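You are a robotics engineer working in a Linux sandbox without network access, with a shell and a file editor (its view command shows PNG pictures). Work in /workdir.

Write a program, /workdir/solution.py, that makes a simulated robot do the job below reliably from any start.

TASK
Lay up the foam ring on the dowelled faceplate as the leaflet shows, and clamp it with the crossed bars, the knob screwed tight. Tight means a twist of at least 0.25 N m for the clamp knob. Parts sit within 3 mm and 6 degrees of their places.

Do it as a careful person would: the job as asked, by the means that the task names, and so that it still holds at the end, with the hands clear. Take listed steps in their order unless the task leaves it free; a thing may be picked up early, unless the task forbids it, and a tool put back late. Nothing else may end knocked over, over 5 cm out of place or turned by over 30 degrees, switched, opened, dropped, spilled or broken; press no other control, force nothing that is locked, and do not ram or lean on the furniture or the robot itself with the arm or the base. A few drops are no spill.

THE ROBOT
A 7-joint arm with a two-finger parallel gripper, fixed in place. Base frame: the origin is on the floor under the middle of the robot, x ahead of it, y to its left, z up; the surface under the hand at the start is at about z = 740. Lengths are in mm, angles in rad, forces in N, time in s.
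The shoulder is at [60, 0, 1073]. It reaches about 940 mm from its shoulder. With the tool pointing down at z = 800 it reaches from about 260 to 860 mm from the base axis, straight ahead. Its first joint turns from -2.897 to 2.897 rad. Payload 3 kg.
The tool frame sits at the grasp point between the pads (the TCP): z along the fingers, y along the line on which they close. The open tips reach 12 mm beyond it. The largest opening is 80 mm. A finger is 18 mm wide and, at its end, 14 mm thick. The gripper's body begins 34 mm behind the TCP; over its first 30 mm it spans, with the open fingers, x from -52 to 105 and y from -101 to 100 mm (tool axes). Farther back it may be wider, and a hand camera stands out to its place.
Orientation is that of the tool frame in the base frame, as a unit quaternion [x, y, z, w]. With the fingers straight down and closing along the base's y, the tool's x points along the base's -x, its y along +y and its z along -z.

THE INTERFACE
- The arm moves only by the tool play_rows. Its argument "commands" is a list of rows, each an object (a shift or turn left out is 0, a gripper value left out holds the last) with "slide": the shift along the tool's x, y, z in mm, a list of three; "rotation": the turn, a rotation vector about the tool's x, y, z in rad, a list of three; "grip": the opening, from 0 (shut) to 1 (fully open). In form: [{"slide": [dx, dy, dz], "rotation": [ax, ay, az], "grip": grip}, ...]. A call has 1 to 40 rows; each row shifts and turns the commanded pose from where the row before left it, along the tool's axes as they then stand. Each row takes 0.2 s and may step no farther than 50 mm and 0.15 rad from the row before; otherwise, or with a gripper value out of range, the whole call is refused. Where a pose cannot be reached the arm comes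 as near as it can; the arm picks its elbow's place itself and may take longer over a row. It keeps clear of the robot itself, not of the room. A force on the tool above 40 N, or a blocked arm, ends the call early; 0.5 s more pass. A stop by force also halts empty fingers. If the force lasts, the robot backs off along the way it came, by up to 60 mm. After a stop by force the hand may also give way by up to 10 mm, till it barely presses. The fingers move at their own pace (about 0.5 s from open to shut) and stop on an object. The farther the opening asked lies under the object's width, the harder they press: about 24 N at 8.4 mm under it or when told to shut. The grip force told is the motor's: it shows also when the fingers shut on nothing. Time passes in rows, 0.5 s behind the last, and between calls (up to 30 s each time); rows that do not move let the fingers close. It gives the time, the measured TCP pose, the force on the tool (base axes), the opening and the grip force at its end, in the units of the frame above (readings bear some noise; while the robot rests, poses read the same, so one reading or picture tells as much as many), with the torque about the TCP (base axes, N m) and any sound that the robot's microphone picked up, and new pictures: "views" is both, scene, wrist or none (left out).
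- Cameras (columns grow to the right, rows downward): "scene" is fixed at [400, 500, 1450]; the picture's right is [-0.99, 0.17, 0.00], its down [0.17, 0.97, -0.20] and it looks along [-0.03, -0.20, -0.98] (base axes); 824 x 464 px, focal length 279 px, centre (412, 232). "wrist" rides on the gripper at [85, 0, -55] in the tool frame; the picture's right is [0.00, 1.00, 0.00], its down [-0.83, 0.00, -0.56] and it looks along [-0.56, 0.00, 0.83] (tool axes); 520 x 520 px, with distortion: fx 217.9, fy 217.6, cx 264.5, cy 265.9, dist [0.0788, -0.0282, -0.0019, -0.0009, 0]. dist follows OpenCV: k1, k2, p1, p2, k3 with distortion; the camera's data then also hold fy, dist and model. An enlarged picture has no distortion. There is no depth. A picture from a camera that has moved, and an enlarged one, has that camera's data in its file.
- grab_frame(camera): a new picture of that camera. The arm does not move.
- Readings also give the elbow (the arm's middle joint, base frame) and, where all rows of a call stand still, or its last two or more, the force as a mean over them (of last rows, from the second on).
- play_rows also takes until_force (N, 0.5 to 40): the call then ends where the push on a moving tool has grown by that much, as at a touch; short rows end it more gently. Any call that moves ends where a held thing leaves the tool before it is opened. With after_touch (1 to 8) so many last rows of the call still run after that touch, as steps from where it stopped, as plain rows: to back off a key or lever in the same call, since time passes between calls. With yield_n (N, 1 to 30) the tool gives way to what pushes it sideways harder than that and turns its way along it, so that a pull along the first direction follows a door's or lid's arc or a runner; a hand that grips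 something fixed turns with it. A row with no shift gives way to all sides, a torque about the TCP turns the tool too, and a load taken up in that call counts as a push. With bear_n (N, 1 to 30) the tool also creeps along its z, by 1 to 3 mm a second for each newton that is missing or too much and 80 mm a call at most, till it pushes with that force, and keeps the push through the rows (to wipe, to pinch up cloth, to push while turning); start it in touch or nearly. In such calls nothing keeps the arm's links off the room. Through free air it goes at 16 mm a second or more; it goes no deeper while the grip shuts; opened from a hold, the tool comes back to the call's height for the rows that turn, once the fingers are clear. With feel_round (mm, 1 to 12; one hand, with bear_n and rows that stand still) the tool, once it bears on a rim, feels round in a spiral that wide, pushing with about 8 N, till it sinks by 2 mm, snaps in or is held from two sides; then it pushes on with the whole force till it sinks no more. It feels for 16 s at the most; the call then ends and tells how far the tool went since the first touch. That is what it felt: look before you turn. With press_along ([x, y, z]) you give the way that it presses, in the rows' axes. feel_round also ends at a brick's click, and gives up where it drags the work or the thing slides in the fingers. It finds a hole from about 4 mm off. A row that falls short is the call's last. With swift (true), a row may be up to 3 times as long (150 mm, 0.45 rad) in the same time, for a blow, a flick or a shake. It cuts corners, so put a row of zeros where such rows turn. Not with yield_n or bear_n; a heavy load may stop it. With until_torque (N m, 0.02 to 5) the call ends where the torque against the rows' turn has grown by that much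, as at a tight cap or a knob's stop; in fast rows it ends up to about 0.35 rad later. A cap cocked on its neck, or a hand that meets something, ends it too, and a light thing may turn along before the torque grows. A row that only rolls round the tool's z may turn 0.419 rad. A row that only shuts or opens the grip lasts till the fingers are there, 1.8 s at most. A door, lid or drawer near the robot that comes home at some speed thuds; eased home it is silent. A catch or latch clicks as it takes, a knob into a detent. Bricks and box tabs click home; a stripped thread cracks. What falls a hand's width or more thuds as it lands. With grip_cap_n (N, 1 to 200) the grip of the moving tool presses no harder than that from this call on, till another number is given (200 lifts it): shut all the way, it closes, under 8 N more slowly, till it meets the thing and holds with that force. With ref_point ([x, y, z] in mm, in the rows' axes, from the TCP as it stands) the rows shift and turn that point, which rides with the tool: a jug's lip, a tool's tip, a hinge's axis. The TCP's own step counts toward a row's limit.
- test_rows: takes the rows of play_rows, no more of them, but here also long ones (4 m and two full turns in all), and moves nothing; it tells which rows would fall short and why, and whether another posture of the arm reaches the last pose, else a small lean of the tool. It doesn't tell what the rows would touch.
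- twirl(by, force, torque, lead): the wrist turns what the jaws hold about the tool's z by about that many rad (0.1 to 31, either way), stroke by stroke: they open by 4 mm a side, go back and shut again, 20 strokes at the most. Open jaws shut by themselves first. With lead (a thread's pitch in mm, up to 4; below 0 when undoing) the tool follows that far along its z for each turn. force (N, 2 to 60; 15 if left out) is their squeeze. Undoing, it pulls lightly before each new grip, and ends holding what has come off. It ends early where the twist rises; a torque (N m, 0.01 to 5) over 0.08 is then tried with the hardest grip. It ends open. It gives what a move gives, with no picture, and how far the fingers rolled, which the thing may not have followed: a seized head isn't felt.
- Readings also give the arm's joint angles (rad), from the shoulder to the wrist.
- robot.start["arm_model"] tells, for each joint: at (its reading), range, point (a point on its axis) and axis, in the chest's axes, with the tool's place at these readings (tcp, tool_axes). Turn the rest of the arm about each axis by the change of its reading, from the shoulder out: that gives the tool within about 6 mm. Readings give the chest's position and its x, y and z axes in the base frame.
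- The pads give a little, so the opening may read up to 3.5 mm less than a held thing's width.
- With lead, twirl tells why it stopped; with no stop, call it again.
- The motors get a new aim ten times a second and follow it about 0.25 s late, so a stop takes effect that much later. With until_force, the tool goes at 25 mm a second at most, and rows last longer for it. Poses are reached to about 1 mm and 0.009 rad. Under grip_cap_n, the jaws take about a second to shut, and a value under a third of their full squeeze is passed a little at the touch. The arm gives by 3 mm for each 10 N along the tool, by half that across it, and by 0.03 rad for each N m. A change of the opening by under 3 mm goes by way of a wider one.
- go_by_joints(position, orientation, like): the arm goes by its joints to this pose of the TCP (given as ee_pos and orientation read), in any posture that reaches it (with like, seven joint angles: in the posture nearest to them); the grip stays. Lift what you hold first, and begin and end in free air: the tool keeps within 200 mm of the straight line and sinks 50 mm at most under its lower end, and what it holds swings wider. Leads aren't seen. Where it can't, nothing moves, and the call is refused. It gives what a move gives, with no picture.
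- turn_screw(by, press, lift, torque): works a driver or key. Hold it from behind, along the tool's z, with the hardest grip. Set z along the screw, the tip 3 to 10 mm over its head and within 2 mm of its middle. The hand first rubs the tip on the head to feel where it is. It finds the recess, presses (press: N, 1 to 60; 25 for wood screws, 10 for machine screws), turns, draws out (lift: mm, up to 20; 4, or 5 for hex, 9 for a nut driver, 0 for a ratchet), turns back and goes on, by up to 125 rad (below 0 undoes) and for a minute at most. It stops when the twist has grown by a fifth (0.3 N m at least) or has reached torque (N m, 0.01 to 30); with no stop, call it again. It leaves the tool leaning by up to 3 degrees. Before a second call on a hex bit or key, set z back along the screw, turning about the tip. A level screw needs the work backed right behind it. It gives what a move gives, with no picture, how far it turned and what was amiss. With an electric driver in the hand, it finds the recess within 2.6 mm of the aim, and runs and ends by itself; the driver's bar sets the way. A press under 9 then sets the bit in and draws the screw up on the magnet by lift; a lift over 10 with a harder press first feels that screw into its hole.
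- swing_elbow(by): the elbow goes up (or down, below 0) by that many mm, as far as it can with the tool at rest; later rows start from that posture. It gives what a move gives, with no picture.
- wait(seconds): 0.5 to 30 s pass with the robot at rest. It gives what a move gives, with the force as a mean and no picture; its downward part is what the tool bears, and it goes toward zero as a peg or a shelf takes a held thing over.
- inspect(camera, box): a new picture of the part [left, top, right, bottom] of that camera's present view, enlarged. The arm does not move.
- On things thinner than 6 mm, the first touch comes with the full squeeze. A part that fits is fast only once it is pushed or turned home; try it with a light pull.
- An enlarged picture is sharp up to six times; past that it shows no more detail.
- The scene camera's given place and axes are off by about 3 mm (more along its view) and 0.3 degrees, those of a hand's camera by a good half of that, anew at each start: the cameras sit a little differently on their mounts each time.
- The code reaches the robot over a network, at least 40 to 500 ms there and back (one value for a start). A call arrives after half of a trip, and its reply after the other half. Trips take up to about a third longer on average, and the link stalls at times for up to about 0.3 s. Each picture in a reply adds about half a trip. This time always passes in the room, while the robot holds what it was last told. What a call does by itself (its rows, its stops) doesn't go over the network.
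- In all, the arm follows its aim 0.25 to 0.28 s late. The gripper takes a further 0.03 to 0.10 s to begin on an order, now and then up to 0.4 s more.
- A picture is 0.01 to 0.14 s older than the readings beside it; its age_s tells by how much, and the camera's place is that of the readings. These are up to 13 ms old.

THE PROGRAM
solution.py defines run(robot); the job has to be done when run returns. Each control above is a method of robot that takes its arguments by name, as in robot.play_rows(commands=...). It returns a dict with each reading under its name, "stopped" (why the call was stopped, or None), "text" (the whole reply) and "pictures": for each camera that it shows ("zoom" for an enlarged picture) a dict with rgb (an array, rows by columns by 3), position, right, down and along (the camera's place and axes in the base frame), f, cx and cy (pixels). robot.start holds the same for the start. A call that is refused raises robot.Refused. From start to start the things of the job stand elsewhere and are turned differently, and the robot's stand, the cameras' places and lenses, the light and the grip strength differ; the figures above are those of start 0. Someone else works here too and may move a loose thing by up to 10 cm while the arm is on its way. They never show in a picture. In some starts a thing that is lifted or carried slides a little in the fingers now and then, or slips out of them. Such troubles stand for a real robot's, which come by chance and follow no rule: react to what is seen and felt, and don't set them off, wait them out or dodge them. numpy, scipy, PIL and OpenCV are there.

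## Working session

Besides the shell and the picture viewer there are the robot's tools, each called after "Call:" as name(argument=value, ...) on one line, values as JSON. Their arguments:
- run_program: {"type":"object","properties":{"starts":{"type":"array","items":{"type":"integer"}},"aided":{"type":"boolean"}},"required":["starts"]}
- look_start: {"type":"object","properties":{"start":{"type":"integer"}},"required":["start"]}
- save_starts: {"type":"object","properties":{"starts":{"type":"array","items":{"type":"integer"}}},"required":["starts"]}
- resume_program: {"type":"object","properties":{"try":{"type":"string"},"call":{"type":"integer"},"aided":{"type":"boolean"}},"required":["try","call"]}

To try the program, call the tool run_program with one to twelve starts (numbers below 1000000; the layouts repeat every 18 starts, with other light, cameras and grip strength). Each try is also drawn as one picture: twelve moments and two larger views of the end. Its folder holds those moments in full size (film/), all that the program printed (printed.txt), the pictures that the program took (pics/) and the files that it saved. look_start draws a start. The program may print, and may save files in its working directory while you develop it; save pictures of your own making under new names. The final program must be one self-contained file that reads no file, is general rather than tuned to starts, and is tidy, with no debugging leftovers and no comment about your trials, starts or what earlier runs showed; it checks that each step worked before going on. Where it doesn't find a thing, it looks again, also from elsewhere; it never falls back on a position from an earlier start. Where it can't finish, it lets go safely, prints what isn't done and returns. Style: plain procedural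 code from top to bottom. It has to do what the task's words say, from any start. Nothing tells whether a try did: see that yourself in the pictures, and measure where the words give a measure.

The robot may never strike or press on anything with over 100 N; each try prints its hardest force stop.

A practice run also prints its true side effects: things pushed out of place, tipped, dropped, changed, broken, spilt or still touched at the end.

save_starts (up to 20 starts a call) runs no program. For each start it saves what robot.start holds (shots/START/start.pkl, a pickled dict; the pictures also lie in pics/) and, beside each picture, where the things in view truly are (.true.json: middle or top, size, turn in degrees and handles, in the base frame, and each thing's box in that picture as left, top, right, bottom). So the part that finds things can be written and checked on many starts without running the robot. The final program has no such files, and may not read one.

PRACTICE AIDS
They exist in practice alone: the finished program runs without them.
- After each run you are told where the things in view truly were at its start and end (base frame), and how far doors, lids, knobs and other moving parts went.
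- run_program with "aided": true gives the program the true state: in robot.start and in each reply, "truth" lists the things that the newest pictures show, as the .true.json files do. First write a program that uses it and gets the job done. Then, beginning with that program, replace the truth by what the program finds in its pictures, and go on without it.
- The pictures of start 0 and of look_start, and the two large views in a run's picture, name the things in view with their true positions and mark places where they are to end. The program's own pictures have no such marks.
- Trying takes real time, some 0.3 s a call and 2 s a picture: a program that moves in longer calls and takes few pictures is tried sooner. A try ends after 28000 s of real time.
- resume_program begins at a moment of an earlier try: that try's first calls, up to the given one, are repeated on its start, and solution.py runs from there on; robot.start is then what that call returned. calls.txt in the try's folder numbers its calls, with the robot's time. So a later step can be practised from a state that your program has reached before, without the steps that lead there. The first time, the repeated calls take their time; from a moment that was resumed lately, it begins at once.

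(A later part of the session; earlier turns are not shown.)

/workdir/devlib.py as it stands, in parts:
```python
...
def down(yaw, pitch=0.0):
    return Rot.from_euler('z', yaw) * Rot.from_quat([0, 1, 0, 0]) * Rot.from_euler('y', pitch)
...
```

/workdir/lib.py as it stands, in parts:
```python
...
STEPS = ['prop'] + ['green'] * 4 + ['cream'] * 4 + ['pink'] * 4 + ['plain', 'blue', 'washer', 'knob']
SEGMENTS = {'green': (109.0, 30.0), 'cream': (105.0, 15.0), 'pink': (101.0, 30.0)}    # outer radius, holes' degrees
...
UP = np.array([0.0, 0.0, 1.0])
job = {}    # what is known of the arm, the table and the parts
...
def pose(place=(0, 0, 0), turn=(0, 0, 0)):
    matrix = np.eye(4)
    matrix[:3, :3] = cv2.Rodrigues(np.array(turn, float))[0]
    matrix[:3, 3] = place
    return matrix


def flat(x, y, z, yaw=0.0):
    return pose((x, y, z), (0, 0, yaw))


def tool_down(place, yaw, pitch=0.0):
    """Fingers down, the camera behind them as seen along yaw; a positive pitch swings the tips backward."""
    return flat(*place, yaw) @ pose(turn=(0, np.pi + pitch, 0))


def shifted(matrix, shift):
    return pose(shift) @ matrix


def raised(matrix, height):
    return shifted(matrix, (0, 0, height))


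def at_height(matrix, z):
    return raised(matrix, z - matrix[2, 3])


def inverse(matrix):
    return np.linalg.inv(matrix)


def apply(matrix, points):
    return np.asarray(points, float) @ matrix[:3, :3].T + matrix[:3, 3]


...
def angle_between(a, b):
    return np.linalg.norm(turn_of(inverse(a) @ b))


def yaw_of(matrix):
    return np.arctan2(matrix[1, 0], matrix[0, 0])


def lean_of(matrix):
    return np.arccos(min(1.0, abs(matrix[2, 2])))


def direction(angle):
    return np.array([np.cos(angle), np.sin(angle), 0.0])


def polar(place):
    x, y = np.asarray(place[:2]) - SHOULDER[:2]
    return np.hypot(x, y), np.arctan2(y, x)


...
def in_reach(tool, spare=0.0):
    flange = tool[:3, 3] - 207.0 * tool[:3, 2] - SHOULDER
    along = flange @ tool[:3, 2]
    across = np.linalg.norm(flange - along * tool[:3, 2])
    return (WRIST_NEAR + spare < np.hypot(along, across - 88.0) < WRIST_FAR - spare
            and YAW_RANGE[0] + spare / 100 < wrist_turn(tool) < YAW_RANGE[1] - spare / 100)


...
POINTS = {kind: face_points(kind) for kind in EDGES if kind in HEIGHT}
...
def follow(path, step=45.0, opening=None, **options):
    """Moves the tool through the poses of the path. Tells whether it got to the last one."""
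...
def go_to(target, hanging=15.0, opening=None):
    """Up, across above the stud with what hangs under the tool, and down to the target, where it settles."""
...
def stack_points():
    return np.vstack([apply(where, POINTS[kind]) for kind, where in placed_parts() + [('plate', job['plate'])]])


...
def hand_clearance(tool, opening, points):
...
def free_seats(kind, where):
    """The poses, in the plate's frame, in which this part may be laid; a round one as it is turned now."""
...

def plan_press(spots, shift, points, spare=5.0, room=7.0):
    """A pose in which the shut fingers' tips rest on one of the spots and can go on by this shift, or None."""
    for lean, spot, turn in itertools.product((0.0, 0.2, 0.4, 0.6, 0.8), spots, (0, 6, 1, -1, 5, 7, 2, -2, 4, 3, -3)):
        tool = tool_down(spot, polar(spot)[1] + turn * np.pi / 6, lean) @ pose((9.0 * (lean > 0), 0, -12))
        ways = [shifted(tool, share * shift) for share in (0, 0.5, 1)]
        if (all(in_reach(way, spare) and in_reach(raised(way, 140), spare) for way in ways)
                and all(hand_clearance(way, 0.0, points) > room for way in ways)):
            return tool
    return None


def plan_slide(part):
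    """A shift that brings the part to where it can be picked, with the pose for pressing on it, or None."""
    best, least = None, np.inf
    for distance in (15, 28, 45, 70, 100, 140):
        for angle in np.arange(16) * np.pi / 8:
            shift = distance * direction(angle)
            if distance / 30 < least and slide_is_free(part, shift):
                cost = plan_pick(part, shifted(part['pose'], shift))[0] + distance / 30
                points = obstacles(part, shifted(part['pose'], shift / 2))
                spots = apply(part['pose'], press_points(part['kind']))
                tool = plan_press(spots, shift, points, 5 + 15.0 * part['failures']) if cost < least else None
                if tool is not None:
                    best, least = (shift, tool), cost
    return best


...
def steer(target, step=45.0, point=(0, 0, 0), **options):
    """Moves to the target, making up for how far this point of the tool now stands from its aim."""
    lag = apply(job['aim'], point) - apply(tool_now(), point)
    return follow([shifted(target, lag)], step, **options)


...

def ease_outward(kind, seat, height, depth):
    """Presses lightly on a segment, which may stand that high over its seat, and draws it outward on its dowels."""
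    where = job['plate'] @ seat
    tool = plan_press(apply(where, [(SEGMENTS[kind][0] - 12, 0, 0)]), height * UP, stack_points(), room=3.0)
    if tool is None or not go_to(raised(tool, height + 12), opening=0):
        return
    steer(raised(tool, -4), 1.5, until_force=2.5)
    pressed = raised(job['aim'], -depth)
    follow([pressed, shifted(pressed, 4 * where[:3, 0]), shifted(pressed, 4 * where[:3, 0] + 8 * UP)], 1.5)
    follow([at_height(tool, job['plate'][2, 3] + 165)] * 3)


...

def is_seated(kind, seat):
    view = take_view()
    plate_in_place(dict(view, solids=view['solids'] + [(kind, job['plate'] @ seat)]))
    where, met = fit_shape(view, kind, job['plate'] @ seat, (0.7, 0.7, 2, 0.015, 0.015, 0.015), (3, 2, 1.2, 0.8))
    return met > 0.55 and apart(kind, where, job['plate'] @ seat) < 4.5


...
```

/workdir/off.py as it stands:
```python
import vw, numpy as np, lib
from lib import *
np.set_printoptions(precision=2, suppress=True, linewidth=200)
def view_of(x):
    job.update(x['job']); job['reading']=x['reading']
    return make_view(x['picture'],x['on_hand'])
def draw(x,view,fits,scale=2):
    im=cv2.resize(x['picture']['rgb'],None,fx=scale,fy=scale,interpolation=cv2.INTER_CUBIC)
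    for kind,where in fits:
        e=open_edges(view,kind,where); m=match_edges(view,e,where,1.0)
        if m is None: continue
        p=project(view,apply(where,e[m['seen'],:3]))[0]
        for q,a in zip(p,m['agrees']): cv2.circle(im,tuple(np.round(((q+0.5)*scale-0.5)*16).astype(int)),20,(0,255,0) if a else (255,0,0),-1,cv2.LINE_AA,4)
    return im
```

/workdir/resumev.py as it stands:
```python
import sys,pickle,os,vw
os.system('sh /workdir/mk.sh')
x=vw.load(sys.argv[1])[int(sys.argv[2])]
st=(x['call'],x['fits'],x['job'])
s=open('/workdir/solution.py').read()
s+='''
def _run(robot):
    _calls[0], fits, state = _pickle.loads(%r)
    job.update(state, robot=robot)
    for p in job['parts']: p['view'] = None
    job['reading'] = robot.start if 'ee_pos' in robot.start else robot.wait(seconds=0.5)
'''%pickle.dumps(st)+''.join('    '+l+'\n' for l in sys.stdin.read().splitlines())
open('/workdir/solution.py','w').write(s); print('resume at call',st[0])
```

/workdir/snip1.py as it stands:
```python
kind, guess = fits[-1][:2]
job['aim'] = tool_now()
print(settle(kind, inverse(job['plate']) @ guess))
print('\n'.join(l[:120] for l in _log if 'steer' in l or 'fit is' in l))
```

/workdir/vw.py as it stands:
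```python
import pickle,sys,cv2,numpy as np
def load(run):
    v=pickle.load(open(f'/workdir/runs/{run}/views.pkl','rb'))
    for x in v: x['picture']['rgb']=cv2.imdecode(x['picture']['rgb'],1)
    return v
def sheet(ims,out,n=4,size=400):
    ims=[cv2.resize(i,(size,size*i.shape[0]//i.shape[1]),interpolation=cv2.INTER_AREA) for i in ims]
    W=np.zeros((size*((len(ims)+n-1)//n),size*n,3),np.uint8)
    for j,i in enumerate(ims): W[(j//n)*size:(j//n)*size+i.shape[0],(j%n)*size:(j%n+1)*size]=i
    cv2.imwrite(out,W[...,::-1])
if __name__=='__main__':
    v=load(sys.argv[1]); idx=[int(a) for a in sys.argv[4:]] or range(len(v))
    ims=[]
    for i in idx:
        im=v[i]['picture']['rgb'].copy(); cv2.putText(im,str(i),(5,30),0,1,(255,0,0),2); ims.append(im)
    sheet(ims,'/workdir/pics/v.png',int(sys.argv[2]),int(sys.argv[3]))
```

Call:
resume_program(try="013_start3", call=79)

```text
start 3: the program ran to its end; ended at 176 s after 6 calls; force stops 0; side effects: none; picture: runs/019_start3/film.png
truly, at the start (base frame, mm): green foam segment middle [295.0, 503.0, 752.0], turned -2.0 degrees; green foam segment middle [480.0, 577.0, 752.0], turned 1.0 degrees; green foam segment middle [393.0, -212.0, 752.0], turned 155.0 degrees; green foam segment middle [519.0, 126.0, 752.0], turned 178.0 degrees; cream foam segment middle [292.0, 618.0, 752.0], turned -19.0 degrees; cream foam segment middle [485.0, 662.0, 752.0], turned -2.0 degrees; cream foam segment middle [315.0, 136.0, 752.0], turned -174.0 degrees; cream foam segment middle [525.0, 35.0, 752.0], turned 0.0 degrees; pink foam segment middle [343.0, 819.0, 752.0], turned 2.0 degrees; pink foam segment middle [496.0, 487.0, 752.0], turned -5.0 degrees; pink foam segment middle [308.0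, 17.0, 752.0], turned 158.0 degrees; pink foam segment middle [537.0, -50.0, 752.0], turned -174.0 degrees; centre prop middle [605.0, 492.0, 777.0], turned -3.0 degrees; plain clamp bar middle [473.0, 727.0, 750.0], turned -1.0 degrees; blue clamp bar middle [336.0, -113.0, 750.0], turned 0.0 degrees; thick washer middle [575.0, 381.0, 745.0], turned -171.0 degrees
truly, at the end (base frame, mm): green foam segment middle [295.0, 503.0, 752.0], turned -2.0 degrees; green foam segment middle [425.0, 256.0, 774.0], turned -135.0 degrees; green foam segment middle [393.0, -212.0, 752.0], turned 155.0 degrees; green foam segment middle [316.0, 256.0, 774.0], turned 135.0 degrees; cream foam segment middle [292.0, 618.0, 752.0], turned -19.0 degrees; cream foam segment middle [485.0, 662.0, 752.0], turned -2.0 degrees; cream foam segment middle [315.0, 136.0, 752.0], turned -174.0 degrees; cream foam segment middle [525.0, 35.0, 752.0], turned 0.0 degrees; pink foam segment middle [343.0, 819.0, 752.0], turned 2.0 degrees; pink foam segment middle [496.0, 487.0, 752.0], turned -5.0 degrees; pink foam segment middle [308.0, 17.0, 752.0], turned 158.0 degrees; pink foam segment middle [537.0, -50.0, 752.0], turned -174.0 degrees; centre prop middle [370.0, 310.0, 799.0], turned 87.0 degrees; plain clamp bar middle [473.0, 727.0, 750.0], turned -1.0 degrees; blue clamp bar middle [336.0, -113.0, 750.0], turned 0.0 degrees; thick washer middle [575.0, 381.0, 745.0], turned -171.0 degrees
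True
  82  171.4 steer False z 802.3 err [ 1.45 -0.2   5.06] rot [ 1.72 -1.16  8.45] F [-0.2, -0.4, 0.3] pt [ 1.45 -0.2   5.0
  85  175.8   fit is_seated green met 0.93 [0.56 0.55 0.32] [ 0.01 -0.23  0.19] at [426.4  253.41 786.57]
cpu 1 views 1 placed 2
```

```bash
cd /workdir; python3 - <<'E'
from off import *
np.set_printoptions(precision=0)
for kind,n in (('green',4),('cream',8),('pink',12)):
  job.update(table=740.,plate=flat(420,0,761),placed=[('prop',flat(0,0,75))])
  for k in STEPS[1:n+1]: job['placed'].append((k,free_seats(k,None)[0]))
  seat=job['placed'][-1][1]; where=job['plate']@seat; P=stack_points()
  print(kind)
  for lean in (-0.3,-0.2,0,0.2,0.4,0.6):
    row=[]
    for t in np.arange(0,181,15):
        tool=where@tool_down((SEGMENTS[kind][0]-12,0,0),np.radians(t),lean)@pose((9*np.sign(lean),0,-12))
        own=P[P[:,2]>where[2,3]+3]
        row.append(hand_clearance(tool,0,own))
    print(lean,np.array(row))
E
```

```text
green
-0.3 [0. 0. 0. 0. 0. 0. 0. 0. 0. 0. 0. 0. 5.]
-0.2 [0. 0. 0. 0. 0. 0. 0. 0. 0. 0. 0. 0. 0.]
0 [0. 0. 0. 0. 0. 0. 0. 0. 0. 0. 0. 0. 0.]
0.2 [0. 0. 0. 0. 0. 0. 0. 0. 0. 0. 0. 0. 0.]
0.4 [6. 0. 0. 0. 0. 0. 0. 0. 0. 0. 0. 0. 0.]
0.6 [21.  9.  0.  0.  0.  0.  0.  0.  0.  0.  0.  0.  0.]
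cream
-0.3 [0. 0. 0. 0. 0. 0. 0. 1. 0. 0. 0. 0. 0.]
-0.2 [0. 0. 0. 0. 0. 0. 0. 0. 1. 0. 0. 0. 0.]
0 [0. 0. 0. 0. 0. 0. 0. 0. 0. 0. 0. 0. 0.]
0.2 [0. 0. 0. 0. 1. 0. 0. 0. 0. 0. 0. 0. 0.]
0.4 [0. 0. 0. 0. 0. 0. 0. 0. 0. 0. 0. 0. 0.]
0.6 [4. 1. 0. 0. 0. 0. 0. 0. 0. 0. 0. 0. 0.]
pink
-0.3 [ 0.  2. 21. 12.  6.  0.  0.  6. 23. 20. 19. 20. 20.]
-0.2 [ 0.  2. 21. 19. 11.  0.  0.  3. 19. 20. 19. 18. 19.]
0 [ 4.  5. 20. 19. 17.  0.  0.  0. 17. 19. 20. 20. 19.]
0.2 [19. 18. 19. 20. 19.  3.  0.  0. 11. 19. 20. 21. 21.]
0.4 [21. 21. 20. 19. 20. 10.  0.  0.  2. 12.  8. 12. 15.]
0.6 [24. 22. 20. 16. 15. 16.  4.  0.  0.  0.  5.  0.  0.]
```

```bash
cd /workdir; python3 - <<'E'
s=open('src/e_plan.py').read()
a=s.index('def plan_press'); b=s.index('def plan_slide')
s=s[:a]+'''def plan_press(spots, yaw, shift, points, spare=5.0):
    """A pose in which the shut fingers' tips rest on one of the spots and can go on by this shift, or None."""
    for lean, spot, turn in itertools.product((0.0, 0.2, 0.4, 0.6, -0.42, 0.8), spots, (0, 6, 1, -1, 5, 7, 2, -2, 4, 8, 3, -3)):
        tool = tool_down(spot, yaw + turn * np.pi / 6, lean) @ pose((9 * np.sign(lean), 0, -12))
        ways = [shifted(tool, share * shift) for share in (0, 0.5, 1)]
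        if (all(in_reach(way, spare) and in_reach(raised(way, 140), spare) for way in ways)
                and all(hand_clearance(way, 0.0, points) > 5 for way in ways)):
            return tool
    return None


'''+s[b:]
s=s.replace("tool = plan_press(spots, shift, points, 5 + 15.0 * part['failures']) if cost < least else None","spare = 5 + 15.0 * part['failures']\n                tool = plan_press(spots, polar(spots[0])[1], shift, points, spare) if cost < least else None")
open('src/e_plan.py','w').write(s)
s=open('src/f_act.py').read()
a=s.index('def ease_outward'); b=s.index('def is_seated')
s=s[:a]+'''def ease_outward(kind, seat, side, hung, depth):
    """Presses lightly on a segment and draws it outward on its dowels, beside one that hangs over that seat."""
    where, height = job['plate'] @ seat, 40 if hung is seat else 0
    angles = (0.52 * side, 0.6 * side, 0.0) if kind == 'cream' else (0.0,)
    spots = apply(where, [(SEGMENTS[kind][0] - 12) * direction(angle) for angle in angles])
    points = np.vstack([stack_points()] + [apply(raised(job['plate'] @ hung, 25), POINTS[kind])] * (hung is not seat))
    tool = plan_press(spots, yaw_of(where), height * UP, points[points[:, 2] > where[2, 3] + 5])
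    if tool is None or not go_to(raised(tool, height + 12), opening=0):
        return
    steer(raised(tool, -4), 1.5, until_force=2.5)
    pressed, outward = raised(job['aim'], -depth), 4 * where[:3, 0]
    follow([pressed, shifted(pressed, outward), shifted(pressed, outward + 8 * UP)], 1.5)
    follow([at_height(tool, job['plate'][2, 3] + 165)] * 3)


def settle(kind, seat):
    """Frees a segment that hangs on a neighbour's edge or sticks on the way down. Tells whether it then sits."""
    neighbours = [other for name, other in job['placed'] if name == kind and angle_between(seat, other) < 2]
    for side, depth in ((1, 1.5), (-1, 2.5), (1, 3.5), (-1, 3.5)):
        for other in neighbours:
            ease_outward(kind, other, np.sign(yaw_of(inverse(other) @ seat)), seat, depth)
        ease_outward(kind, seat, side, seat, depth)
        if is_seated(kind, seat):
            return True
    return False


'''+s[b:]
open('src/f_act.py','w').write(s)
E
sh mk.sh; python3 - <<'E'
from off import *
import lib
res=[]
def fake(target,**k): res.append(lean_of(target)); return False
lib.go_to=fake
for kind,n in (('green',4),('cream',8),('pink',12)):
  tot=0; res.clear()
  for yaw in np.radians(np.arange(0,90,10)):
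   for r in (390,520):
    job.update(table=740.,plate=flat(60+r,0,761,yaw),placed=[('prop',flat(0,0,75))])
    for k in STEPS[1:n+1]: job['placed'].append((k,free_seats(k,None)[0]))
    full=list(job['placed'])
    for i in range(1,5):
        seat=full[-i][1]; job['placed']=[p for p in full if p[1] is not seat]
        for name,o in job['placed']:
            if name==kind and angle_between(seat,o)<2: ease_outward(kind,o,np.sign(yaw_of(inverse(o)@seat)),seat,1); tot+=1
        ease_outward(kind,seat,1,seat,1); tot+=1
  print(kind,tot,len(res),np.unique(np.round(res,2),return_counts=True))
E
python3 resumev.py 013_start1 25 < snip1.py
```

```text
green 216 195 (array([0.4 , 0.42, 0.8 ]), array([162,  24,   9]))
cream 216 202 (array([0. , 0.2]), array([198,   4]))
pink 216 216 (array([0. , 0.2]), array([198,  18]))
resume at call 122
```

Call:
resume_program(try="013_start1", call=122)

```text
start 1: the program ran to its end; ended at 259 s after 14 calls; force stops 0; side effects: none; picture: runs/020_start1/film.png
truly, at the start (base frame, mm): green foam segment middle [172.0, 521.0, 752.0], turned 57.0 degrees; green foam segment middle [265.0, 745.0, 752.0], turned 41.0 degrees; green foam segment middle [573.0, 154.0, 752.0], turned -138.0 degrees; green foam segment middle [581.0, 401.0, 752.0], turned -136.0 degrees; cream foam segment middle [120.0, 608.0, 752.0], turned 44.0 degrees; cream foam segment middle [148.0, 790.0, 752.0], turned -112.0 degrees; cream foam segment middle [445.0, 279.0, 752.0], turned -144.0 degrees; cream foam segment middle [684.0, 342.0, 752.0], turned 74.0 degrees; pink foam segment middle [27.0, 639.0, 752.0], turned 50.0 degrees; pink foam segment middle [323.0, 658.0, 752.0], turned 48.0 degrees; pink foam segment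 middle [495.0, 198.0, 752.0], turned -135.0 degrees; pink foam segment middle [797.0, 113.0, 752.0], turned 43.0 degrees; centre prop middle [494.0, 632.0, 777.0], turned 64.0 degrees; plain clamp bar middle [-75.0, 762.0, 750.0], turned -71.0 degrees; blue clamp bar middle [682.0, 152.0, 750.0], turned 45.0 degrees; thick washer middle [449.0, 581.0, 745.0], turned -96.0 degrees
truly, at the end (base frame, mm): green foam segment middle [360.0, 368.0, 774.0], turned -180.0 degrees; green foam segment middle [283.0, 446.0, 774.0], turned 90.0 degrees; green foam segment middle [438.0, 446.0, 774.0], turned -90.0 degrees; green foam segment middle [361.0, 523.0, 774.0], turned 0.0 degrees; cream foam segment middle [120.0, 608.0, 752.0], turned 44.0 degrees; cream foam segment middle [148.0, 790.0, 752.0], turned -112.0 degrees; cream foam segment middle [445.0, 279.0, 752.0], turned -144.0 degrees; cream foam segment middle [684.0, 342.0, 752.0], turned 74.0 degrees; pink foam segment middle [27.0, 639.0, 752.0], turned 50.0 degrees; pink foam segment middle [323.0, 658.0, 752.0], turned 48.0 degrees; pink foam segment middle [495.0, 198.0, 752.0], turned -135.0 degrees; pink foam segment middle [797.0, 113.0, 752.0], turned 43.0 degrees; centre prop middle [360.0, 445.0, 799.0], turned 155.0 degrees; plain clamp bar middle [-75.0, 762.0, 750.0], turned -71.0 degrees; blue clamp bar middle [682.0, 152.0, 750.0], turned 45.0 degrees; thick washer middle [449.0, 581.0, 745.0], turned -96.0 degrees
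True
 125  223.5 steer False z 801.7 err [ 0.2  -0.13  4.42] rot [-2.36  2.63 -2.33] F [-1.4, -1.2, 0.8] pt [ 0.2  -0.13  4.4
 129  237.8 steer False z 801.7 err [0.17 0.11 4.42] rot [ 2.75  1.29 -4.29] F [-0.8, 0.0, -0.6] pt [0.17 0.11 4.42]
 133  254.8 steer False z 801.9 err [-0.24  1.35  4.62] rot [-1.45 -2.21  2.57] F [0.8, 0.2, 0.7] pt [-0.24  1.35  4.62]
 136  259.1   fit is_seated green met 0.84 [ 1.26  0.05 -0.17] [-0.22 -0.03  0.04] at [360.   525.79 786.55]
cpu 0 views 1 placed 4
```

```bash
cd /workdir; ls; cat mk.sh; wc -l src/*.py; cat src/a_kit.py src/b_arm.py
```

```text
ba.py
cal14.npy
devlib.py
ev.sh
layouts.pkl
layouts.py
lib.py
m1.py
m2.py
m3.py
mk.sh
off.py
pics
resume.py
resumev.py
runs
shots
show.py
simplan.py
snip1.py
snip2.py
snip3.py
solution.py
src
start0
t1.py
tile.py
truth.py
vw.py
cd /workdir/src; cat a_kit.py b_arm.py c_vision.py d_plate.py e_plan.py > ../lib.py
[ -f f_act.py ] && cat f_act.py >> ../lib.py
cat ../lib.py debug.py > ../solution.py
  258 src/a_kit.py
   84 src/b_arm.py
  265 src/c_vision.py
  139 src/d_plate.py
  102 src/debug.py
  125 src/e_plan.py
  293 src/f_act.py
   12 src/run_survey.py
 1278 total
"""Lay up the foam ring on the dowelled faceplate and clamp it, in the leaflet's order.

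Lengths are in mm, angles in rad. A pose is a 4x4 matrix in the base frame. A part's own frame lies in its top
face, z up: at its hole, or for a foam segment at the centre of the ring, with x through the segment's middle.
"""
import itertools

import cv2
import numpy as np
from scipy import ndimage
from scipy.spatial.transform import Rotation

# ---------------------------------------------------------------- the kit and the robot

STEPS = ['prop'] + ['green'] * 4 + ['cream'] * 4 + ['pink'] * 4 + ['plain', 'blue', 'washer', 'knob']
SEGMENTS = {'green': (109.0, 30.0), 'cream': (105.0, 15.0), 'pink': (101.0, 30.0)}    # outer radius, holes' degrees
ROUNDS = {'prop': 17.0, 'washer': 16.0, 'knob': 22.0}                                 # outer radius
BARS = ('plain', 'blue')
HEIGHT = dict(prop=75.0, green=25.0, cream=25.0, pink=25.0, plain=20.0, blue=20.0, washer=10.0, knob=28.0)
SEAT = dict(prop=75.0, green=25.0, cream=50.0, pink=75.0, plain=95.0, blue=95.0, washer=105.0, knob=133.0)
RING_INNER, SEGMENT_HOLE, STUD_HOLE = 63.1, 4.8, 5.8
BAR_HALF_LENGTH, BAR_HALF_WIDTH, NOTCH_HALF = 100.0, 17.0, 17.9
PLATE_RADIUS, PLATE_HEIGHT, DOWEL_HEIGHT, STUD_HEIGHT = 120.0, 21.0, 90.0, 122.5
DOWEL_ANGLES = np.radians([quarter + side for quarter in (0, 90, 180, 270) for side in (-15, 15)])
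DOWELS = 84.1 * np.c_[np.cos(DOWEL_ANGLES), np.sin(DOWEL_ANGLES)]
GRASP_HEIGHT = dict(prop=-7.0, green=-3.0, cream=-3.0, pink=-3.0, plain=-2.0, blue=-2.0, washer=3.5, knob=-6.0)
PITCHES = (0.0, -0.12, 0.12, -0.25, 0.25, 0.4)
APPROACH_GAP, RELEASE_GAP, HOVER = 13.0, 8.0, 42.0
THREAD_PITCH, KNOB_TORQUE = 1.5, 0.45

# Hue (degrees) and range of saturation in the plane of log(R/G), log(B/G), against the grey of the table.
COLOURS = dict(green=(-160, 0.18, 2.0), cream=(-70, 0.10, 0.42), pink=(-5, 0.18, 0.9), blue=(135, 0.22, 3.0),
               plain=(-58, 0.30, 1.3), prop=(-58, 0.30, 1.3), plate=(-33, 0.35, 1.5))

TABLE_GUESS = 740.0
SHOULDER = np.array([60.0, 0.0, 1073.0])
WRIST_NEAR, WRIST_FAR = 222.0, 709.0        # usable distances from the shoulder to the wrist
YAW_RANGE = (-1.75, 3.3)                    # usable yaw of the tool against the arm's direction
CAMERA_PLACE = np.array([85.0, -1.0, -55.5])
CAMERA_AXES = np.array([[0.0, 1.0, 0.0], [-0.827, 0.0, -0.562], [-0.562, 0.0, 0.827]])
PLATE_STANDS = ((0.0, 0.5, 235, 0), (-1.3, 0.0, 165, 60), (-0.3, 0.0, 165, -70), (0.6, 0.15, 290, 100),
                (1.4, -0.15, 235, -80), (2.0, 0.0, 165, 70), (2.9, 0.0, 175, -40))
UP = np.array([0.0, 0.0, 1.0])

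job = {}    # what is known of the arm, the table and the parts


# ---------------------------------------------------------------- poses

def pose(place=(0, 0, 0), turn=(0, 0, 0)):
    matrix = np.eye(4)
    matrix[:3, :3] = cv2.Rodrigues(np.array(turn, float))[0]
    matrix[:3, 3] = place
    return matrix


def flat(x, y, z, yaw=0.0):
    return pose((x, y, z), (0, 0, yaw))


def tool_down(place, yaw, pitch=0.0):
    """Fingers down, the camera behind them as seen along yaw; a positive pitch swings the tips backward."""
    return flat(*place, yaw) @ pose(turn=(0, np.pi + pitch, 0))


def shifted(matrix, shift):
    return pose(shift) @ matrix


def raised(matrix, height):
    return shifted(matrix, (0, 0, height))


def at_height(matrix, z):
    return raised(matrix, z - matrix[2, 3])


def inverse(matrix):
    return np.linalg.inv(matrix)


def apply(matrix, points):
    return np.asarray(points, float) @ matrix[:3, :3].T + matrix[:3, 3]


def turn_of(matrix):
    return Rotation.from_matrix(matrix[:3, :3]).as_rotvec()


def angle_between(a, b):
    return np.linalg.norm(turn_of(inverse(a) @ b))


def yaw_of(matrix):
    return np.arctan2(matrix[1, 0], matrix[0, 0])


def lean_of(matrix):
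    return np.arccos(min(1.0, abs(matrix[2, 2])))


def direction(angle):
    return np.array([np.cos(angle), np.sin(angle), 0.0])


def polar(place):
    x, y = np.asarray(place[:2]) - SHOULDER[:2]
    return np.hypot(x, y), np.arctan2(y, x)


def lean_and_yaw(tool):
    """Splits the tool's orientation into its lean from straight down and its yaw, unwound as the wrist has it."""
    axis = np.cross(-UP, tool[:3, 2])
    lean = axis / max(np.linalg.norm(axis), 1e-9) * np.arccos(np.clip(-tool[2, 2], -1, 1))
    upright = pose(turn=-lean) @ tool
    middle = polar(tool[:3, 3])[1] + np.mean(YAW_RANGE)
    yaw = np.arctan2(-upright[1, 0], -upright[0, 0])
    return lean, middle + (yaw - middle + np.pi) % (2 * np.pi) - np.pi


def wrist_turn(tool):
    return lean_and_yaw(tool)[1] - polar(tool[:3, 3])[1]


def in_reach(tool, spare=0.0):
    flange = tool[:3, 3] - 207.0 * tool[:3, 2] - SHOULDER
    along = flange @ tool[:3, 2]
    across = np.linalg.norm(flange - along * tool[:3, 2])
    return (WRIST_NEAR + spare < np.hypot(along, across - 88.0) < WRIST_FAR - spare
            and YAW_RANGE[0] + spare / 100 < wrist_turn(tool) < YAW_RANGE[1] - spare / 100)


# ---------------------------------------------------------------- shapes

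def own_middle(kind):
    """The middle of the part's top face, in its own frame."""
    return np.array([0.92 * (SEGMENTS[kind][0] + RING_INNER) / 2 if kind in SEGMENTS else 0.0, 0.0, 0.0])


def middle(kind, where):
    return apply(where, own_middle(kind))


def outline_distance(kind, x, y):
    """Signed distance from the part's outline as seen from above, in its own frame."""
    if kind in SEGMENTS:
        radius = np.hypot(x, y)
        a, b = np.maximum(radius - SEGMENTS[kind][0], RING_INNER - radius), (np.abs(y) - x) * np.sqrt(0.5)
    elif kind in BARS:
        a, b = np.abs(x) - BAR_HALF_LENGTH, np.abs(y) - BAR_HALF_WIDTH
    else:
        return np.hypot(x, y) - ROUNDS.get(kind, PLATE_RADIUS)
    return beyond_both(a, b)


def solid_distance(kind, where, points):
    x, y, z = apply(inverse(where), points).T
    return beyond_both(outline_distance(kind, x, y), np.maximum(z, -z - HEIGHT[kind]))


def placed_parts():
    return [(kind, job['plate'] @ seat) for kind, seat in job['placed']]


def beyond_both(a, b):
    return np.hypot(np.maximum(a, 0), np.maximum(b, 0)) + np.minimum(np.maximum(a, b), 0)


def arc_edge(centre, radius, count, span=np.pi, outward=1, cap=1):
    """Edge samples, one to a row: point, tangent, normal of the side face, normal of the top or bottom face."""
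    angles = np.linspace(-span, span, count, endpoint=span < np.pi)
    radial = np.c_[np.cos(angles), np.sin(angles), np.zeros(count)]
    return np.c_[centre + radius * radial, np.cross(UP, radial), outward * radial, np.tile(cap * UP, (count, 1))]


def line_edge(start, end, count, side, cap=1):
    tangent = np.subtract(end, start) / np.linalg.norm(np.subtract(end, start))
    return np.c_[np.linspace(start, end, count), np.tile(np.r_[tangent, side, cap * UP], (count, 1))]


def hole_edge(centre, radius, cap=1):
    return arc_edge(centre, radius, 20, outward=0, cap=cap)


def segment_edges(kind):
    outer, holes = SEGMENTS[kind]
    edges = []
    for z, cap in ((0.0, 1), (-HEIGHT[kind], -1)):
        edges += [arc_edge((0, 0, z), outer, 36, 0.74, 1, cap), arc_edge((0, 0, z), RING_INNER, 24, 0.72, -1, cap)]
        for side in (-1, 1):
            along, out = direction(side * np.pi / 4), direction(side * 3 * np.pi / 4)
            origin = z * UP - 0.5 * out
            edges.append(line_edge(origin + (RING_INNER + 3) * along, origin + (outer - 3) * along, 14, out, cap))
            edges.append(hole_edge(z * UP + np.hypot(*DOWELS[0]) * direction(side * np.radians(holes)),
                                   SEGMENT_HOLE, cap))
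    return edges


def bar_edges(kind):
    length, width, notched = BAR_HALF_LENGTH, BAR_HALF_WIDTH, 1 if kind == 'plain' else -1
    edges = []
    for z, cap in ((0.0, 1), (-HEIGHT[kind], -1)):
        floor = -HEIGHT[kind] / 2 if cap == notched else z
        edges.append(hole_edge((0, 0, floor), STUD_HOLE, cap))
        for s in (-1, 1):
            edges += [line_edge((e * 21, s * width, z), (e * 97, s * width, z), 16, (0, s, 0), cap) for e in (-1, 1)]
            edges.append(line_edge((-14, s * width, floor), (14, s * width, floor), 6, (0, s, 0), cap))
            edges.append(line_edge((s * length, -14, z), (s * length, 14, z), 14, (s, 0, 0), cap))
            if cap == notched:
                edges.append(line_edge((s * NOTCH_HALF, -14, z), (s * NOTCH_HALF, 14, z), 10, (-s, 0, 0), cap))
    return edges


def round_edges(kind):
    radius, depth = ROUNDS[kind], 16.0 if kind == 'knob' else HEIGHT[kind]
    hole = 5.3 if kind == 'knob' else STUD_HOLE
    return [arc_edge((0, 0, 0), radius, 48), hole_edge((0, 0, 0), hole),
            arc_edge((0, 0, -depth), radius, 48, cap=-1), hole_edge((0, 0, -HEIGHT[kind]), hole, -1)]


EDGES = {kind: np.vstack(segment_edges(kind)) for kind in SEGMENTS}
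EDGES.update({kind: np.vstack(bar_edges(kind)) for kind in BARS})
EDGES.update({kind: np.vstack(round_edges(kind)) for kind in ROUNDS})
EDGES['rim'] = arc_edge((0, 0, 0), PLATE_RADIUS, 90)
EDGES['tips'] = np.vstack([arc_edge((x, y, DOWEL_HEIGHT), 2.1, 12) for x, y in DOWELS])
EDGES['plate'] = np.vstack([EDGES['rim'], EDGES['tips'], arc_edge((0, 0, STUD_HEIGHT), 4.0, 16)])


def face_points(kind):
    """Points all over the part's top face and along its edges."""
    x, y = np.mgrid[-120:121:8, -120:121:8].reshape(2, -1)
    inside = outline_distance(kind, x, y) < 0
    return np.vstack([np.c_[x, y, 0 * x][inside], EDGES[kind][:, :3]])


POINTS = {kind: face_points(kind) for kind in EDGES if kind in HEIGHT}
PINS = [(x, y, 4.0, DOWEL_HEIGHT) for x, y in DOWELS] + [(0.0, 0.0, 5.0, STUD_HEIGHT)]
POINTS['plate'] = np.vstack([face_points('rim')] + [arc_edge((x, y, z), radius, 8)[:, :3] for x, y, radius, top in PINS
                                                     for z in np.linspace(10, top, 12)])
POINTS['leaflet'] = np.array([(0.42 * up, side, up) for up in range(0, 290, 10) for side in range(-290, 291, 10)])

# Boxes round the hand, in the tool's frame: body, its swell, the box at its back, camera, bracket, wrist.
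HAND_BOXES = [((-22, -103, -100), (22, 103, -34)), ((-32, -70, -100), (32, 70, -50)), ((-53, -35, -100), (0, 35, -55)),
              ((72, -16, -80), (108, 16, -40)), ((0, -8, -100), (85, 8, -66)), ((-65, -90, -190), (65, 90, -105))]


def finger_boxes(opening):
    boxes = []
    for inner, outer, near, far in ((0, 14, -8, 12), (4, 21, -21, -8), (4, 27, -34, -21)):
        inner, outer = inner + opening / 2, outer + opening / 2
        boxes += [((-9, inner, near), (9, outer, far)), ((-9, -outer, near), (9, -inner, far))]
    return boxes


def corners(low, high):
    return np.array(list(itertools.product(*zip(low, high))), float)


# ---------------------------------------------------------------- the arm

def tool_now():
    reading = job['reading']
    return pose(reading['ee_pos'], Rotation.from_quat(reading['orientation']).as_rotvec())


def is_at(aim):
    return np.linalg.norm(tool_now()[:3, 3] - aim[:3, 3]) < 3.5 and angle_between(tool_now(), aim) < 0.03


def note(reading, aim=None):
    """Takes in a reply and keeps track of the commanded pose. Tells whether the arm got to the aim."""
    job['reading'] = reading
    expected = aim is not None and not reading['stopped']
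    if expected and not is_at(aim):
        job['reading'] = job['robot'].wait(seconds=1.5)
    arrived = expected and is_at(aim)
    job['aim'] = aim if arrived else tool_now()
    return arrived


def rows_between(start, end, step):
    turn = turn_of(inverse(start) @ end)
    shift = end[:3, 3] - start[:3, 3]
    count = int(max(1, np.ceil(np.linalg.norm(shift) / step), np.ceil(np.linalg.norm(turn) / 0.14)))
    axes = [(start @ pose(turn=turn * i / count))[:3, :3] for i in range(count)]
    return [{'slide': (a.T @ shift / count).tolist(), 'rotation': (turn / count).tolist()} for a in axes]


def follow(path, step=45.0, opening=None, **options):
    """Moves the tool through the poses of the path. Tells whether it got to the last one."""
    rows, aims = [], []
    aim = job['aim']
    for end in path:
        for row in rows_between(aim, end, step):
            aim = aim @ pose(row['slide'], row['rotation'])
            rows.append(row)
            aims.append(aim)
    if opening is not None:
        rows[0]['grip'] = min(opening / 80.0, 1.0)
    for first in range(0, len(rows), 40):
        reply = job['robot'].play_rows(commands=rows[first:first + 40], **options)
        if not note(reply, aims[first:first + 40][-1]):
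            return False
    return True


def set_grip(opening):
    note(job['robot'].play_rows(commands=[{'grip': min(opening / 80.0, 1.0)}]), job['aim'])
    return job['reading']['opening']


def level_path(start, end):
    """Straight from pose to pose, round the zone too near the shoulder, the wrist turning within its range."""
    (lean_a, yaw_a), (lean_b, yaw_b) = lean_and_yaw(start), lean_and_yaw(end)
    nearest = min(polar(start[:3, 3])[0], polar(end[:3, 3])[0], 360.0)
    count = int(max(1, np.ceil(np.linalg.norm(end[:3, 3] - start[:3, 3]) / 38), np.ceil(abs(yaw_b - yaw_a) / 0.125),
                    np.ceil(np.linalg.norm(lean_b - lean_a) / 0.06)))
    path = []
    for share in np.arange(1, count + 1) / count:
        place = start[:3, 3] + share * (end[:3, 3] - start[:3, 3])
        radius, azimuth = polar(place)
        place = place + max(0.0, nearest - radius) * direction(azimuth)
        path.append(pose(place, lean_a + share * (lean_b - lean_a)) @ tool_down((0, 0, 0), yaw_a + share * (yaw_b - yaw_a)))
    return path


def travel_height(hanging=15.0):
    return job['table'] + PLATE_HEIGHT + STUD_HEIGHT + hanging + 25.0


def go_to(target, hanging=15.0, opening=None):
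    """Up, across above the stud with what hangs under the tool, and down to the target, where it settles."""
    start, height = job['aim'], travel_height(hanging)
    if np.linalg.norm(target[:2, 3] - start[:2, 3]) < 25 and angle_between(start, target) < 0.3:
        return follow([target] * 3, opening=opening)
    job['aim'] = shifted(start, 0.3 * (tool_now()[:3, 3] - start[:3, 3]))
    if start[2, 3] < height - 5 and not follow([at_height(start, height)]):
        return False
    path = level_path(job['aim'], at_height(target, max(height, target[2, 3])))
    return follow(path + [path[-1]] + [target] * 4, opening=opening)
```

```bash
cd /workdir; cat src/f_act.py
```

```text
# ---------------------------------------------------------------- picking up

def steer(target, step=45.0, point=(0, 0, 0), **options):
    """Moves to the target, making up for how far this point of the tool now stands from its aim."""
    lag = apply(job['aim'], point) - apply(tool_now(), point)
    return follow([shifted(target, lag)], step, **options)


def apart(kind, a, b):
    """The farthest that a point of the part lies apart in these two poses."""
    points = np.array([(0, 0, 0), (0, 0, -HEIGHT[kind])]) if kind in ROUNDS else EDGES[kind][::7, :3]
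    return np.linalg.norm(apply(a, points) - apply(b, points), axis=1).max()


def look_closely(part):
    """Measures the part from where the hand is. If it is no longer there, looks round for it."""
    kind = part['kind']
    view = take_view(surroundings(kind, part['pose'], 25))
    where, met = fit_shape(view, kind, part['pose'], lying_leeway(kind))
    if met > 0.55 and colour_share(view, kind, colour_map(view, kind, job['grey']), where) > 0.5:
        part['pose'] = where
        return True
    forget(part)
    search_near(middle(kind, where))
    return False


def search_near(place):
    update_parts(look_over(place, 330), place, 280)


def slide(part, shift, tool):
    """Draws the part along the table under the light touch of the shut fingers."""
    before = part['pose']
    if not go_to(raised(tool, HOVER), opening=0):
        part['failures'] += 1
        return
    if not look_closely(part) or apart(part['kind'], before, part['pose']) > 5:
        return
    if steer(raised(tool, 5), 4.0, until_force=4) and not steer(raised(tool, -5), 1.0, until_force=3):
        pressed = raised(job['aim'], -1.0)
        follow([pressed, shifted(pressed, shift)], 8.0)
    follow([raised(tool_now(), HOVER)])
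    part['pose'] = shifted(part['pose'], (tool_now()[:3, 3] - tool[:3, 3]) * (1, 1, 0))
    search_near(middle(part['kind'], part['pose']))


def is_holding(kind):
    return abs(job['reading']['opening'] - grip_width(kind)) < 4.5


def pick(part, grasp):
    """Takes up the part. Gives its pose in the tool's frame, or None."""
    kind, opening = part['kind'], grip_width(part['kind']) + APPROACH_GAP
    before = part['pose']
    if not go_to(raised(before @ grasp, HOVER), opening=opening):
        part['failures'] += 1
        return None
    if not look_closely(part) or apart(kind, before, part['pose']) > 3:
        return None
    tool = part['pose'] @ grasp
    if steer(raised(tool, 22), 5.0, until_force=6) and steer(tool, 3.0, until_force=6):
        set_grip(0)
        if is_holding(kind):
            forget(part)
            return inverse(tool_now()) @ part['pose']
        set_grip(opening)
    part['failures'] += 0.5
    follow([raised(tool_now(), HOVER)])
    search_near(middle(kind, part['pose']))
    return None


# ---------------------------------------------------------------- laying on

def entry_height(kind):
    """How far above its seat the part is when its hole meets the pin's tip."""
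    depth = HEIGHT[kind] / 2 if kind == 'blue' else HEIGHT[kind]
    return (DOWEL_HEIGHT if kind in SEGMENTS else STUD_HEIGHT) + depth - SEAT[kind]


def release_height(kind, tool):
    """How far above its seat the part must be let go, since the hand cannot pass the stud."""
    points = stack_points()
    for height in np.arange(0.5, entry_height(kind)):
        if hand_clearance(raised(tool, height), grip_width(kind) + RELEASE_GAP, points) > 2:
            return height
    return entry_height(kind)


def slid_poses(kind, held):
    """The poses that the part may have slid to between the pads."""
    for along, down, pitch in itertools.product(range(-16, 17, 4), (-4, 0, 4, 8, 12), (0, -0.1, 0.1, -0.22, 0.22)):
        if kind in SEGMENTS:
            yield pose((0, 0, down), (0, pitch, 0)) @ held @ flat(0, 0, 0, along / 85)
        else:
            yield pose((along, 0, down), (0, pitch, 0)) @ held


def fit_held(view, kind, held):
    """How the part sits in the fingers, or None if the picture doesn't show it there."""
    tool, view = tool_now(), dict(view, solids=[])
    leeway, spans = (2, 2, 1, 0.02, 0.02, 0.03), (3, 2, 1.2, 0.8, 0.6)
    where, met = fit_shape(view, kind, tool @ held, leeway, spans)
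    if met < 0.8 or apart(kind, where, tool @ held) > 4:
        rough = [fit_shape(view, kind, tool @ slid, (3, 3, 3, 0.05, 0.05, 0.05), (3, 1.5)) for slid in slid_poses(kind, held)]
        for guess, _ in sorted(rough, key=lambda fit: -fit[1])[:8]:
            other, other_met = fit_shape(view, kind, guess, leeway, spans[1:])
            if other_met > met + 0.02:
                where, met = other, other_met
    return inverse(tool) @ where if met > 0.6 else None


def plate_in_place(view):
    """Tells whether the picture shows the plate where it is held to be, and follows a slight shift."""
    where, met = fit_shape(view, 'plate', job['plate'], (3, 3, 0, 0, 0, 0.03), (3, 2, 1.2, 0.8))
    if met > 0.55 and apart('plate', where, job['plate']) > 1.2:
        job['plate'] = where
    return met > 0.4


def tool_at_seat(kind, seat, held):
    return job['plate'] @ seat @ inverse(held)


def line_up(kind, tool, held):
    """Brings the held part's middle just over its pins, by short steps that each correct the last."""
    point = middle(kind, held)
    for height in (9, 5, 3, 2.2, 1.6, 2.2, 1.6, 2.2):
        if not steer(raised(tool, entry_height(kind) + height), 3.0, point, until_force=5):
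            return False
        if height < 4 and np.linalg.norm((apply(tool_now(), point) - apply(tool, point))[:2]) < 0.45:
            break
    return True


def lower_onto_pins(kind, tool):
    """Lowers the held part over its pins till it may be let go. Tells whether it got that far."""
    entry = tool[2, 3] + entry_height(kind)
    end = tool[2, 3] + release_height(kind, tool)
    for goal, step, force in [(entry - 5, 1.0, 4)] + [(end, 2.0, 7)] * 4:
        before = min(tool_now()[2, 3], entry)
        follow([raised(job['aim'], goal - tool_now()[2, 3])], step, until_force=force)
        if tool_now()[2, 3] < end + 1.5 or tool_now()[2, 3] > before - 1.2:
            break
    return tool_now()[2, 3] < end + 3


def screw_tight(tool):
    """Sets the knob on the thread and turns it till the twist rises. Tells whether it then stands on the washer."""
    follow([raised(job['aim'], -14)], 1.0, until_force=3)
    if tool_now()[2, 3] > tool[2, 3] + entry_height('knob') - 2:
        return False
    for _ in range(6):
        reply = job['robot'].twirl(by=25, force=15, torque=KNOB_TORQUE, lead=THREAD_PITCH)
        note(reply)
        if reply['stopped']:
            break
    return True


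def sits_well(kind, held):
    """Tells whether the part is held so that it can be laid on, and the knob so that it can be turned."""
    if kind == 'knob':
        return np.linalg.norm(apply(held, (0, 0, -14))[:2]) < 2.0 and lean_of(held) < 0.04
    return True


def bring_onto_pins(kind, held, seat):
    """Carries the held part to its seat. Gives how it is held, and whether it is on its pins, ready to be let go."""
    for nudge in ((0, 0), (0, 0), (0.9, 0), (-0.9, 0), (0, 0.9), (0, -0.9)):
        above = raised(tool_at_seat(kind, seat, held), entry_height(kind) + (16 if kind in SEGMENTS else 26))
        if not go_to(above, hanging=HEIGHT[kind]) or not is_holding(kind):
            break
        view = take_view()
        measured = fit_held(view, kind, held)
        if measured is None:
            break
        moved, held = apart(kind, measured, held), measured
        view['solids'].append((kind, tool_now() @ held))
        if not plate_in_place(view) or not sits_well(kind, held):
            break
        if moved > 5:
            continue
        tool = shifted(tool_at_seat(kind, seat, held), (*nudge, 0))
        if line_up(kind, tool, held) and (screw_tight(tool) if kind == 'knob' else lower_onto_pins(kind, tool)):
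            return held, True
        follow([at_height(job['aim'], above[2, 3])], 10.0)
    return held, False


def let_go(kind):
    set_grip(grip_width(kind) + RELEASE_GAP)
    follow([raised(job['aim'], 20)], 10.0)
    follow([raised(job['aim'], 45)] * 3)


def put_back(part, held):
    """Sets the held part down where it was taken from."""
    kind, tool = part['kind'], part['pose'] @ inverse(held)
    go_to(raised(tool, HOVER), hanging=HEIGHT[kind])
    steer(raised(tool, 8), 4.0, until_force=4) and steer(raised(tool, -3), 1.0, until_force=3)
    let_go(kind)


def ease_outward(kind, seat, side, hung, depth):
    """Presses lightly on a segment and draws it outward on its dowels, beside one that hangs over that seat."""
    where, height = job['plate'] @ seat, 40 if hung is seat else 0
    angles = (0.52 * side, 0.6 * side, 0.0) if kind == 'cream' else (0.0,)
    spots = apply(where, [(SEGMENTS[kind][0] - 12) * direction(angle) for angle in angles])
    points = np.vstack([stack_points()] + [apply(raised(job['plate'] @ hung, 25), POINTS[kind])] * (hung is not seat))
    tool = plan_press(spots, yaw_of(where), height * UP, points[points[:, 2] > where[2, 3] + 5])
    if tool is None or not go_to(raised(tool, height + 12), opening=0):
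        return
    steer(raised(tool, -4), 1.5, until_force=2.5)
    pressed, outward = raised(job['aim'], -depth), 4 * where[:3, 0]
    follow([pressed, shifted(pressed, outward), shifted(pressed, outward + 8 * UP)], 1.5)
    follow([at_height(tool, job['plate'][2, 3] + 165)] * 3)


def settle(kind, seat):
    """Frees a segment that hangs on a neighbour's edge or sticks on the way down. Tells whether it then sits."""
    neighbours = [other for name, other in job['placed'] if name == kind and angle_between(seat, other) < 2]
    for side, depth in ((1, 1.5), (-1, 2.5), (1, 3.5), (-1, 3.5)):
        for other in neighbours:
            ease_outward(kind, other, np.sign(yaw_of(inverse(other) @ seat)), seat, depth)
        ease_outward(kind, seat, side, seat, depth)
        if is_seated(kind, seat):
            return True
    return False


def is_seated(kind, seat):
    view = take_view()
    plate_in_place(dict(view, solids=view['solids'] + [(kind, job['plate'] @ seat)]))
    where, met = fit_shape(view, kind, job['plate'] @ seat, (0.7, 0.7, 2, 0.015, 0.015, 0.015), (3, 2, 1.2, 0.8))
    return met > 0.55 and apart(kind, where, job['plate'] @ seat) < 4.5


def lay_on(part, held, seat):
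    """Lays the held part on its seat. Tells whether it sits there."""
    kind = part['kind']
    held, on_pins = bring_onto_pins(kind, held, seat)
    if on_pins:
        let_go(kind)
        return is_seated(kind, seat) or kind in SEGMENTS and settle(kind, seat)
    if is_holding(kind):
        put_back(part, held)
    place = tool_now()[:3, 3]
    set_grip(80)
    search_near(place)
    return False


def do_step(kind):
    for _ in range(12):
        if kind in missing_kinds():
            survey(lambda: kind not in missing_kinds())
        parts = [part for part in job['parts'] if part['kind'] == kind]
        if not parts:
            return False
        plans = [(*plan_pick(part), part) for part in parts]
        plans = [plan for plan in plans if plan[1] is not None]
        if not plans:
            plan = plan_slide(parts[0])
            if plan is None:
                return False
            slide(parts[0], *plan)
            continue
        _, grasp, part = max(plans, key=lambda plan: plan[0])
        held = pick(part, grasp)
        seat = seat_for(kind, part['pose'], grasp)
        if held is not None and lay_on(part, held, seat):
            job['placed'].append((kind, seat))
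            return True
    return False


def look_round():
    locate_plate()
    survey(lambda: job['leaflet'] is not None and not missing_kinds())
    points = [apply(part['pose'], POINTS[part['kind']]) for part in job['parts']] + [apply(job['plate'], POINTS['plate'])]
    job['stretch'] = cv2.convexHull(np.vstack(points)[:, :2].astype(np.float32))


def run(robot):
    job.update(robot=robot, table=TABLE_GUESS, mount=np.eye(4), leaflet=None, parts=[], placed=[])
    note(robot.start)
    look_round()
    for kind in STEPS[len(job['placed']):]:
        if not do_step(kind):
            print('Not done:', ', '.join(STEPS[len(job['placed']):]))
            return
```

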